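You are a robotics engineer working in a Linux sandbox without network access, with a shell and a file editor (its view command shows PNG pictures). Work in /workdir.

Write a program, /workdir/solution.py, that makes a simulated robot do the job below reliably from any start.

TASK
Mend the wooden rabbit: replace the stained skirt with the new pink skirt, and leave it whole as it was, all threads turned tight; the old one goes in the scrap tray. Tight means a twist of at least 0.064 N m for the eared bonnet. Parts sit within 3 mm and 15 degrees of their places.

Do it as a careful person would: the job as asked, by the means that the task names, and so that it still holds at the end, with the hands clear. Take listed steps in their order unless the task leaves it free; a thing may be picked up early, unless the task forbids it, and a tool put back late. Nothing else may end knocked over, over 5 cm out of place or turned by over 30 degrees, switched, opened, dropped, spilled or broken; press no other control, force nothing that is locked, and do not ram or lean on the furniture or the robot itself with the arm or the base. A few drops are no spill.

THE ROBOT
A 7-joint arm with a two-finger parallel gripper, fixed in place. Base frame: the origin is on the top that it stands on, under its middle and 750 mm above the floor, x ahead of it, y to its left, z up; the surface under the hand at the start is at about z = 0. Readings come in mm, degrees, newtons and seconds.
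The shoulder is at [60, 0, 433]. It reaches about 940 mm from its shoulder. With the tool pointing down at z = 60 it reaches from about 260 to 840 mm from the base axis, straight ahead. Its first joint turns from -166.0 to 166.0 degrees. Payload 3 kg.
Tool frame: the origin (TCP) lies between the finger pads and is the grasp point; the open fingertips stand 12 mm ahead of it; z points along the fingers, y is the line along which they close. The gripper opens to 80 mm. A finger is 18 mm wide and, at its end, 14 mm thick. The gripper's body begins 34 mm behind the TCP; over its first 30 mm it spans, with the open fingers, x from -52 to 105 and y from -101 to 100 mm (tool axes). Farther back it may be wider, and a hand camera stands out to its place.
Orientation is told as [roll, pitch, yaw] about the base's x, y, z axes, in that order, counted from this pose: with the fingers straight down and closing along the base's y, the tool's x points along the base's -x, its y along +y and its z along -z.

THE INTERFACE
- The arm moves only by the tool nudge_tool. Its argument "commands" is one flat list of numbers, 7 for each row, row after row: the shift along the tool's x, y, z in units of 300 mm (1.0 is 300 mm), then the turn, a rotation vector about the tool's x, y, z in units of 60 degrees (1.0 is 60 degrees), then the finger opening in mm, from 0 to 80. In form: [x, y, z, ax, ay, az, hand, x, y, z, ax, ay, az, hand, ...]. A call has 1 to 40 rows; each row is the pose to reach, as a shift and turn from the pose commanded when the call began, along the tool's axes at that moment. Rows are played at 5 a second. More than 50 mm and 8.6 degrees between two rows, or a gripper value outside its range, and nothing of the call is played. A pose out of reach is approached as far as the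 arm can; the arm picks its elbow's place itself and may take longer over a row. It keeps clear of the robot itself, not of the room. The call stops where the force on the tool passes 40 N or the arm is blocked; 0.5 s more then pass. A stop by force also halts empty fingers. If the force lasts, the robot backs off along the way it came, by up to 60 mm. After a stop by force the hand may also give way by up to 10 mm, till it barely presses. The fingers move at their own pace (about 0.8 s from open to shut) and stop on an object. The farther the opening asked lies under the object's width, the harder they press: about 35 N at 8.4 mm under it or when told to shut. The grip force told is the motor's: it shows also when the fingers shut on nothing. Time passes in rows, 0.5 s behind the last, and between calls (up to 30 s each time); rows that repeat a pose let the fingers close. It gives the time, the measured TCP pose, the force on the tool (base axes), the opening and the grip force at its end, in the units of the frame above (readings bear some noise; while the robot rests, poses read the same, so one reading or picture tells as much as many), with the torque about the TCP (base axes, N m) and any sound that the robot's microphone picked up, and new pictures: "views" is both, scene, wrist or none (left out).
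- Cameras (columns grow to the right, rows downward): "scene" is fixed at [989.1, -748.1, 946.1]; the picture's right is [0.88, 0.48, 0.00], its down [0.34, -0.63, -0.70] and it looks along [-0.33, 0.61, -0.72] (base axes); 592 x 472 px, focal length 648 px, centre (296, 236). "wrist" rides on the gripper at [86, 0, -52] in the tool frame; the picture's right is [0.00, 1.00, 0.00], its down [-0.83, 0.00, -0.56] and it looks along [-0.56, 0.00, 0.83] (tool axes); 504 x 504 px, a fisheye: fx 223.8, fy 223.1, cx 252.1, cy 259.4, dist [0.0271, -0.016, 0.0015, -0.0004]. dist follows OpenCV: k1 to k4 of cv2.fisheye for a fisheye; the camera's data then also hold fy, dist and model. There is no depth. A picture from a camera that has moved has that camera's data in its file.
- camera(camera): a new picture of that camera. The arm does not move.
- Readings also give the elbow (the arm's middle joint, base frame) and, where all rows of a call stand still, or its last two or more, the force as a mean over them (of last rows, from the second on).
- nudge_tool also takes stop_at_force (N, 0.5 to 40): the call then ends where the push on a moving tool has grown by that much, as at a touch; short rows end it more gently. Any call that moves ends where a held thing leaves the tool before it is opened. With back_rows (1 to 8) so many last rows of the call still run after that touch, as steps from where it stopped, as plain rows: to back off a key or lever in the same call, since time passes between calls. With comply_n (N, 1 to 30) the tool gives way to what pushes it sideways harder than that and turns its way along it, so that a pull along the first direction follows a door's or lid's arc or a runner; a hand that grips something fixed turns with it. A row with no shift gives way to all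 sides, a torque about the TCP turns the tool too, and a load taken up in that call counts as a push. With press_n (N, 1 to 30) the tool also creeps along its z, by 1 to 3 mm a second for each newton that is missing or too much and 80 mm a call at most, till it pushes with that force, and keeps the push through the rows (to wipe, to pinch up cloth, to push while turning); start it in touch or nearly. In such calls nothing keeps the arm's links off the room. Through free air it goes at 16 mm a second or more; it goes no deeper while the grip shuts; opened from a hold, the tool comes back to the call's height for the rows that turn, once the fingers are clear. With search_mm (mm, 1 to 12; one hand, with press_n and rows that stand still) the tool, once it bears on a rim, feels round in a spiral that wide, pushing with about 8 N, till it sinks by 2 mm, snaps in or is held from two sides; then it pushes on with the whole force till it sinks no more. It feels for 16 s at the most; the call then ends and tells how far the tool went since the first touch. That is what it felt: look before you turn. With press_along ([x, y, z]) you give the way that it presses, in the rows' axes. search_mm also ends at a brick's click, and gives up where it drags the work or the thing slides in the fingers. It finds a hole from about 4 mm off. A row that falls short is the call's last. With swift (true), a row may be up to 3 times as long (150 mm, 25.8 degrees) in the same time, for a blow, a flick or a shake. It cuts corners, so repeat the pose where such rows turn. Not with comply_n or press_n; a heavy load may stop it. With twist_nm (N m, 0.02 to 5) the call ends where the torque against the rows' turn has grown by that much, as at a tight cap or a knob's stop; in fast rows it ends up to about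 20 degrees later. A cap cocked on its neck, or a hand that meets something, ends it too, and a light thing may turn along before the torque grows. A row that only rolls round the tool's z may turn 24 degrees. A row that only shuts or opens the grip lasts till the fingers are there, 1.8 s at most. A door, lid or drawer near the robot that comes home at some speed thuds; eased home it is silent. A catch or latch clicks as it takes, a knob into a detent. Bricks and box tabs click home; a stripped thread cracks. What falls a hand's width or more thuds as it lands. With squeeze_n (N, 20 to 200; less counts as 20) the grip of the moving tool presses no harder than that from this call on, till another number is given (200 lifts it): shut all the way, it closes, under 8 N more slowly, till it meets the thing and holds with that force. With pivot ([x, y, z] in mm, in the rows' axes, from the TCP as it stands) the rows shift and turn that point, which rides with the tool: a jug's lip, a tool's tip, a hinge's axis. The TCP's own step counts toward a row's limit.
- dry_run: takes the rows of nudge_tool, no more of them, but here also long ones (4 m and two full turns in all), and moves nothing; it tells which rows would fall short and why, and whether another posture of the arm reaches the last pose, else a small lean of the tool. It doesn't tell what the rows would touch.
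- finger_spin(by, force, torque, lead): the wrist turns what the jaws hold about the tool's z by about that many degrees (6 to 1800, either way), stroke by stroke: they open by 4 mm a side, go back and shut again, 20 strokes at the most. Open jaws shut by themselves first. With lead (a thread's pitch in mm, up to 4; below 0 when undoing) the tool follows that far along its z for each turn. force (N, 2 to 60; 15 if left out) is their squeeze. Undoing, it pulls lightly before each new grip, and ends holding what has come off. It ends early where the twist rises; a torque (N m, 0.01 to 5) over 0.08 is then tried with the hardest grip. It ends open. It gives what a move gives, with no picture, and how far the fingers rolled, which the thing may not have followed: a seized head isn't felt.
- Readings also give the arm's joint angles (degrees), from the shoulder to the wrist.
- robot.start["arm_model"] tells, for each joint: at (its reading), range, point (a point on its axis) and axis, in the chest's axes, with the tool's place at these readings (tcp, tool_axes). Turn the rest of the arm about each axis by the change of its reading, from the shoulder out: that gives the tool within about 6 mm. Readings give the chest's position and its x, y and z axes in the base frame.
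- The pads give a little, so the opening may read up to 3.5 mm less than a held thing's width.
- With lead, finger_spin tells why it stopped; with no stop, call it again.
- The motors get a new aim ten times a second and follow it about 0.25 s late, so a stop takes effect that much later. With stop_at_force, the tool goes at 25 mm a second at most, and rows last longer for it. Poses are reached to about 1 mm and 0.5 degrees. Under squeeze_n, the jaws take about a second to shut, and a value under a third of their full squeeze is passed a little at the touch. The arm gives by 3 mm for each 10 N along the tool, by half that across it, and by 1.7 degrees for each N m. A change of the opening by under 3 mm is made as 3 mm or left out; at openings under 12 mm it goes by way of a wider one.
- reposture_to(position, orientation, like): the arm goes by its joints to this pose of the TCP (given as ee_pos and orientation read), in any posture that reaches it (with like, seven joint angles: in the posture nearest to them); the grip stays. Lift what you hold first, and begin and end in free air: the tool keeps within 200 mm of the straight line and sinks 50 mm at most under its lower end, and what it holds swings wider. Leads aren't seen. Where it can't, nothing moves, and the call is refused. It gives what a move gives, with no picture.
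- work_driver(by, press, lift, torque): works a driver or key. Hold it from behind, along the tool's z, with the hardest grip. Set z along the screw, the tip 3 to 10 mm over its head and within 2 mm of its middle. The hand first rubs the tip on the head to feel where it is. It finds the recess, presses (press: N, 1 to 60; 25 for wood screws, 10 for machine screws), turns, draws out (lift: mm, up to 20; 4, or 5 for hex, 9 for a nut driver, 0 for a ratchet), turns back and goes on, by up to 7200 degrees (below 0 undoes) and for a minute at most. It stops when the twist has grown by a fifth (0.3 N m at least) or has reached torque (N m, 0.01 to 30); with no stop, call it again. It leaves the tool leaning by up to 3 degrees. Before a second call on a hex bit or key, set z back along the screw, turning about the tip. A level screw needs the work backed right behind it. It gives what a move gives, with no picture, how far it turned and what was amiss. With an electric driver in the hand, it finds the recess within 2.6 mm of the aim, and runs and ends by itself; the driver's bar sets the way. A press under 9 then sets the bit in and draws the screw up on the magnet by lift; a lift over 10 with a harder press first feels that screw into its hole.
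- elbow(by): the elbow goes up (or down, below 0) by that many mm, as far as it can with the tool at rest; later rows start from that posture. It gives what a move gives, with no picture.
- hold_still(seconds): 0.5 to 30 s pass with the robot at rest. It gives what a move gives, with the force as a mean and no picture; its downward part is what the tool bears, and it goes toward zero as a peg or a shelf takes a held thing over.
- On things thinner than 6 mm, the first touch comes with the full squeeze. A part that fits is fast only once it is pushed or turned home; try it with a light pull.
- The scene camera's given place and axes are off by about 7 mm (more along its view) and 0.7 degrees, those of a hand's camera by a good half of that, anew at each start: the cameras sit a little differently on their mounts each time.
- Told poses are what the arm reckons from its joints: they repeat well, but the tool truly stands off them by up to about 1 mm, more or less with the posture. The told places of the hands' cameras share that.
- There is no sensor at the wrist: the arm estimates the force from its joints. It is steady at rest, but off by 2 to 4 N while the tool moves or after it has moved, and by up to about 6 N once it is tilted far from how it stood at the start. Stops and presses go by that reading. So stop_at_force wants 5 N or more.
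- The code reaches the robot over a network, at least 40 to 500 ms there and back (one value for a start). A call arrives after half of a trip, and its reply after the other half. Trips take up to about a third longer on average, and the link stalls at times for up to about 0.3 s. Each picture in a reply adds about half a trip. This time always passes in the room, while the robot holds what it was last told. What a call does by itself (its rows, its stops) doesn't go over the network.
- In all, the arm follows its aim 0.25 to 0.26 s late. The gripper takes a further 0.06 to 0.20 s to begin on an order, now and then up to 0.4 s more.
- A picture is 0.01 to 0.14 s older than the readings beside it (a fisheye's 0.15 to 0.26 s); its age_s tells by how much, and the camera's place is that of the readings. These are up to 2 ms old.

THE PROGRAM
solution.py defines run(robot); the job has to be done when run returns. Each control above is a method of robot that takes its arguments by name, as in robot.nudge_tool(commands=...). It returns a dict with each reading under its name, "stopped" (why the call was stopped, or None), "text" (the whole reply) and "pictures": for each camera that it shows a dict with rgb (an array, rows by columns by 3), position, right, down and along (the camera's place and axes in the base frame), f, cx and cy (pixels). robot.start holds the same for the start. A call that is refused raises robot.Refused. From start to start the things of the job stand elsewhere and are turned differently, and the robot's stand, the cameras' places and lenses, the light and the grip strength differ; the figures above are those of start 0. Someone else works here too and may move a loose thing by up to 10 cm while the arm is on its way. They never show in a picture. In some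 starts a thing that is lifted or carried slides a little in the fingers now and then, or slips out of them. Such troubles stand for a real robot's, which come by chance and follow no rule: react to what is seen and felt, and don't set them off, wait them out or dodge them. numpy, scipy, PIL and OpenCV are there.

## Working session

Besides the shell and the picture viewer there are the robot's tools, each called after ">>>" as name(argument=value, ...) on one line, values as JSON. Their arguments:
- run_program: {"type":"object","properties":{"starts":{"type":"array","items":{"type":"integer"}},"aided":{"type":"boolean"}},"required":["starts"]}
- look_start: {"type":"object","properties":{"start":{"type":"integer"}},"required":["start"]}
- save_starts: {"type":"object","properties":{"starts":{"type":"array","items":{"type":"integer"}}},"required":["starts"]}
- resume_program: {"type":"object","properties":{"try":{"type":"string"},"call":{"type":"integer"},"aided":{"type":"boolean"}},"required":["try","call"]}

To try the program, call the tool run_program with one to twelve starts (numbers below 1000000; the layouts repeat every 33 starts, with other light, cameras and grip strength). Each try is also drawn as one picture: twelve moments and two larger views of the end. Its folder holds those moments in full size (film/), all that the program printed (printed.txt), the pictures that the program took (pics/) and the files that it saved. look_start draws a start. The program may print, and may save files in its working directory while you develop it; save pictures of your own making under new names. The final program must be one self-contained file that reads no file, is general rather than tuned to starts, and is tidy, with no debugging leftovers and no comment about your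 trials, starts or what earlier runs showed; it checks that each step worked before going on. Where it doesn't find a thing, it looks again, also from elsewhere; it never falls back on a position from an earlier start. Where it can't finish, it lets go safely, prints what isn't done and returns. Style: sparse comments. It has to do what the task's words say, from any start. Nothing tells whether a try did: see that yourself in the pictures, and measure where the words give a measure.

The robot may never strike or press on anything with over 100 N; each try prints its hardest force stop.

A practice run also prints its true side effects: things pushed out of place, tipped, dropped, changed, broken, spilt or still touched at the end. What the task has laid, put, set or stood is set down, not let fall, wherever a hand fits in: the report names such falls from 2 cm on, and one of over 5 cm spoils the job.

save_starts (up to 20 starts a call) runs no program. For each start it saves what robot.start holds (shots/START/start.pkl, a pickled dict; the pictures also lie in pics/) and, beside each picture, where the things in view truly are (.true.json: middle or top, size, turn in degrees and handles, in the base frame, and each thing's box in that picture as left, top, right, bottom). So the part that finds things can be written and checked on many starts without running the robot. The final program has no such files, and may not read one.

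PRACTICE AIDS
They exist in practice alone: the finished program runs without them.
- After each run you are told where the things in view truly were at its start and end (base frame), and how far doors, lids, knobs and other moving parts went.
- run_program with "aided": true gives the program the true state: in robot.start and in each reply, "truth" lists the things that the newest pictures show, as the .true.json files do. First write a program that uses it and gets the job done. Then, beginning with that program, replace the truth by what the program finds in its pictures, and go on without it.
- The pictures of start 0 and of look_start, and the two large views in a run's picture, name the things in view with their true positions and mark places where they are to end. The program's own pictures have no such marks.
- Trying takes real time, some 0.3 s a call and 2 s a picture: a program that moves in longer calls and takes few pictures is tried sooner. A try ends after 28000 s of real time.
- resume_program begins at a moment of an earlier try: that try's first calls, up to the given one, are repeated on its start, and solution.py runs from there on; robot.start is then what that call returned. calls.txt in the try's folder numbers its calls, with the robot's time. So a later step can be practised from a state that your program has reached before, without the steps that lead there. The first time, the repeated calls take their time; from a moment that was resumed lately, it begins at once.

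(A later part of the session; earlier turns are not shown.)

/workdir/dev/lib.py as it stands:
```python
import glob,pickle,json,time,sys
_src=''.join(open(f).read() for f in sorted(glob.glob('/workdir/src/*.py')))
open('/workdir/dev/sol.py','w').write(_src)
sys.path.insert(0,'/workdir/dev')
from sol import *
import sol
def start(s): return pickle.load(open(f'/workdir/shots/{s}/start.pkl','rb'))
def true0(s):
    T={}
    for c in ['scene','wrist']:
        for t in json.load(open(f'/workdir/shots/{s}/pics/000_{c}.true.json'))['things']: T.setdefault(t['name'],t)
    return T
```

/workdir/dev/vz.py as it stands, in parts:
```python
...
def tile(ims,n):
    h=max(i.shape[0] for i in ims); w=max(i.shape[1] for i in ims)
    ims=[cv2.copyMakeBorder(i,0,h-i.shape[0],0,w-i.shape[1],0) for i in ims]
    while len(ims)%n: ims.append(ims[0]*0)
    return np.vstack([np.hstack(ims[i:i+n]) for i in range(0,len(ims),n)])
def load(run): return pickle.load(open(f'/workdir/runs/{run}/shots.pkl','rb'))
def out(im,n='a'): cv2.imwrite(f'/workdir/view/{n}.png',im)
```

View /workdir/start0/pics/000_scene.png

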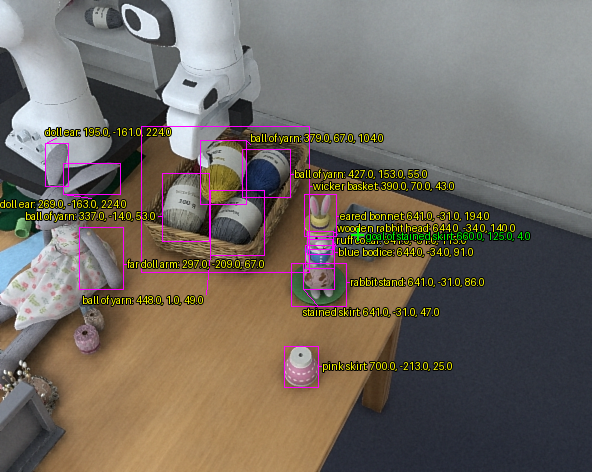

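```bash
cd /workdir; cat dev/vz.py dev/c5.py; ls shots; ls runs/016_start0 runs/016_start0/pics; cat runs/016_start0/printed.txt | cut -c1-400; python3 -c "
import json
for t in json.load(open('shots/0/pics/000_scene.true.json'))['things']: print(t)"
```

```text
import numpy as np, cv2, pickle, json, sys
sys.path.insert(0,'/workdir/dev')
def proj(pic,X):
    d=np.asarray(X,float)-pic['position']
    x=d@pic['right']; y=d@pic['down']; z=d@pic['along']
    if pic.get('model')=='fisheye':
        r=np.hypot(x,y)+1e-9; t=np.arctan2(r,z); k=pic['dist']
        td=t*(1+k[0]*t**2+k[1]*t**4+k[2]*t**6+k[3]*t**8)
        return np.stack([pic['cx']+pic['f']*td*x/r,pic['cy']+pic['fy']*td*y/r],-1)
    return np.stack([pic['cx']+pic['f']*x/z,pic['cy']+pic['f']*y/z],-1)
def plane(pic,o,u,v,ur,vr,s=4,grid=10):
    U,V=np.meshgrid(np.arange(ur[0],ur[1],1/s),np.arange(vr[1],vr[0],-1/s))
    X=np.asarray(o)+U[...,None]*np.asarray(u)+V[...,None]*np.asarray(v)
    m=proj(pic,X).astype(np.float32)
    im=cv2.remap(np.ascontiguousarray(pic['rgb'][:,:,::-1]),m[...,0],m[...,1],cv2.INTER_CUBIC)
    if grid:
        ov=im.copy()
        for a in range(int(np.ceil(ur[0]/grid))*grid,int(ur[1]),grid):
            x=int((a-ur[0])*s); cv2.line(ov,(x,0),(x,im.shape[0]),(0,255,255) if a==0 else (255,255,255),1)
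        for a in range(int(np.ceil(vr[0]/grid))*grid,int(vr[1]),grid):
            y=int((vr[1]-a)*s); cv2.line(ov,(0,y),(im.shape[1],y),(255,255,255),1)
        im=cv2.addWeighted(im,0.75,ov,0.25,0)
        for a in range(int(np.ceil(vr[0]/grid))*grid,int(vr[1]),grid):
            cv2.putText(im,str(a),(0,int((vr[1]-a)*s)),0,0.35,(0,255,0),1)
        for a in range(int(np.ceil(ur[0]/grid))*grid,int(ur[1]),grid*2):
            cv2.putText(im,str(a),(int((a-ur[0])*s),10),0,0.35,(0,255,0),1)
    return im
def side(pic,c,ur=(-45,45),vr=(0,235),s=4):
    d=np.array([c[0],c[1],0])-pic['position']; d[2]=0; d/=np.linalg.norm(d)
    return plane(pic,[c[0],c[1],0],[d[1],-d[0],0],[0,0,1],ur,vr,s)
def tile(ims,n):
    h=max(i.shape[0] for i in ims); w=max(i.shape[1] for i in ims)
    ims=[cv2.copyMakeBorder(i,0,h-i.shape[0],0,w-i.shape[1],0) for i in ims]
    while len(ims)%n: ims.append(ims[0]*0)
    return np.vstack([np.hstack(ims[i:i+n]) for i in range(0,len(ims),n)])
def load(run): return pickle.load(open(f'/workdir/runs/{run}/shots.pkl','rb'))
def out(im,n='a'): cv2.imwrite(f'/workdir/view/{n}.png',im)
from dv import *
for s in range(33):
    st=start(s); T=true0(s); line='%2d'%s
    for cam in ('scene','wrist'):
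        pic=st['pictures'][cam]; t=time.time(); v=View(pic,colour_cast(pic))
        rb=rabbit((0,0),0); sc=search([v],rb,(0,0),950)
        line+=' | %s %.2f d%s f%4.0f %.1fs'%(cam,sc,np.round(rb[0].p[:2]-T['rabbit stand']['centre'][:2]),wrap(rb[0].facing-T['rabbit stand']['yaw']+90),time.time()-t)
    print(line)
0
1
10
11
12
13
14
15
16
17
18
19
2
20
21
22
23
24
25
26
27
28
29
3
30
31
32
4
5
6
7
8
9
runs/016_start0:
calls.txt
film
film.png
pics
printed.txt
shots.pkl
solution.py

runs/016_start0/pics:
000_scene.json
000_scene.png
000_wrist.json
000_wrist.png
003_wrist.json
003_wrist.png
007_wrist.json
007_wrist.png
010_wrist.json
010_wrist.png
014_wrist.json
014_wrist.png
019_wrist.json
019_wrist.png
0.4759351223266868 [645. -30.   0.]
440 ways 0.1914376849999999
1 [-240.    0.  410.] 1.9 [  6.7 -14.3 -10.7 145.9  -3.6  48.2  -1.2] 1.0
1 [170. 170. 410.] 6.2 [ -3.   38.   27.2  87.8 -54.9  55.8 -86.1] 0.0
1 [   0. -240.  410.] 9.8 [ -47.5   17.9   32.4  109.2  -11.4   56.2 -100. ] 2.0
1 [-110.    0.  430.] 13.2 [-27.6  -1.8  38.8 135.1 -34.2  57.7 -57.3] 4.0
2 [   0. -110.  430.] 19.2 [ 12.   34.5 -47.4  95.9  52.4  88.1  39.7] 3.0
{'name': 'rabbit stand', 'centre': [641.0, -31.0, 86.0], 'size': [104.0, 104.0, 171.0], 'yaw': 39.0, 'tilt': 0, 'foot_top_z': [0.0, 171.0], 'box': [291, 263, 346, 306]}
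{'name': 'pink skirt', 'centre': [700.0, -213.0, 25.0], 'size': [56.0, 56.0, 50.0], 'yaw': 13.0, 'tilt': 0, 'foot_top_z': [0.0, 50.0], 'box': [284, 346, 318, 387]}
{'name': 'blue bodice', 'centre': [644.0, -34.0, 91.0], 'size': [55.0, 42.0, 38.0], 'yaw': 39.0, 'tilt': 0, 'foot_top_z': [72.0, 110.0], 'box': [305, 245, 334, 268]}
{'name': 'ruff collar', 'centre': [641.0, -31.0, 115.0], 'size': [44.0, 44.0, 10.0], 'yaw': 39.0, 'tilt': 0, 'foot_top_z': [110.0, 120.0], 'box': [307, 239, 332, 254]}
{'name': 'wooden rabbit head', 'centre': [644.0, -34.0, 140.0], 'size': [45.0, 52.0, 40.0], 'yaw': 39.0, 'tilt': 0, 'foot_top_z': [120.0, 160.0], 'box': [307, 231, 333, 249]}
{'name': 'eared bonnet', 'centre': [641.0, -31.0, 194.0], 'size': [54.0, 54.0, 66.0], 'yaw': 39.0, 'tilt': 0, 'foot_top_z': [161.0, 227.0], 'box': [304, 194, 336, 236]}
{'name': 'stained skirt', 'centre': [641.0, -31.0, 47.0], 'size': [56.0, 56.0, 50.0], 'yaw': 39.0, 'tilt': 0, 'foot_top_z': [22.0, 72.0], 'box': [303, 263, 334, 289]}
{'name': 'scrap tray', 'top': [660.0, 125.0, 4.0], 'size': [114.0, 94.0], 'yaw': 90.0}
{'name': 'doll ear', 'centre': [269.0, -163.0, 224.0], 'moves': 'turns', 'axis': [-0.84, 0.54, 0.0], 'pivot': [245.0, -200.0, 209.0], 'now': 0.1, 'shut_open': [-60.0, 60.0], 'box': [63, 163, 120, 194]}
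{'name': 'ball of yarn', 'centre': [379.0, 67.0, 104.0], 'size': [155.0, 82.0, 78.0], 'yaw': -70.0, 'tilt': 9, 'foot_top_z': [59.0, 149.0], 'box': [200, 140, 246, 204]}
{'name': 'ball of yarn', 'centre': [448.0, 1.0, 49.0], 'size': [155.0, 82.0, 78.0], 'yaw': -83.0, 'tilt': 4, 'foot_top_z': [5.0, 93.0], 'box': [210, 190, 264, 255]}
{'name': 'ball of yarn', 'centre': [337.0, -14.0, 53.0], 'size': [155.0, 82.0, 78.0], 'yaw': 110.0, 'tilt': 14, 'foot_top_z': [-4.0, 110.0], 'box': [162, 173, 209, 241]}
{'name': 'doll ear', 'centre': [195.0, -161.0, 224.0], 'moves': 'turns', 'axis': [-0.87, -0.49, 0.0], 'pivot': [217.0, -200.0, 209.0], 'now': 0.1, 'shut_open': [-60.0, 60.0], 'box': [45, 143, 68, 186]}
{'name': 'wicker basket', 'centre': [390.0, 70.0, 43.0], 'size': [340.0, 245.0, 85.0], 'yaw': -82.0, 'tilt': 0, 'foot_top_z': [0.0, 85.0], 'box': [141, 126, 309, 272]}
{'name': 'far doll arm', 'centre': [297.0, -209.0, 67.0], 'moves': 'turns', 'axis': [-1.0, 0.03, 0.0], 'pivot': [272.0, -209.0, 132.0], 'now': 0.0, 'shut_open': [-40.0, 170.0], 'box': [79, 227, 123, 289]}
{'name': 'ball of yarn', 'centre': [427.0, 153.0, 55.0], 'size': [155.0, 82.0, 78.0], 'yaw': 99.0, 'tilt': 17, 'foot_top_z': [-7.0, 117.0], 'box': [242, 149, 290, 197]}
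```

```bash
cd /workdir/dev; cat > c6.py <<'E'
from dv import *
ims=[]
for r in ('016_start0','016_start30'):
    S=load(r)
    ims+=[s['pictures']['wrist']['rgb'][:,:,::-1] for s in S]
out(cv2.resize(tile(ims,4),None,fx=0.8,fy=0.8,interpolation=cv2.INTER_AREA))
E
python3 c6.py
```

```text
(no output)
```

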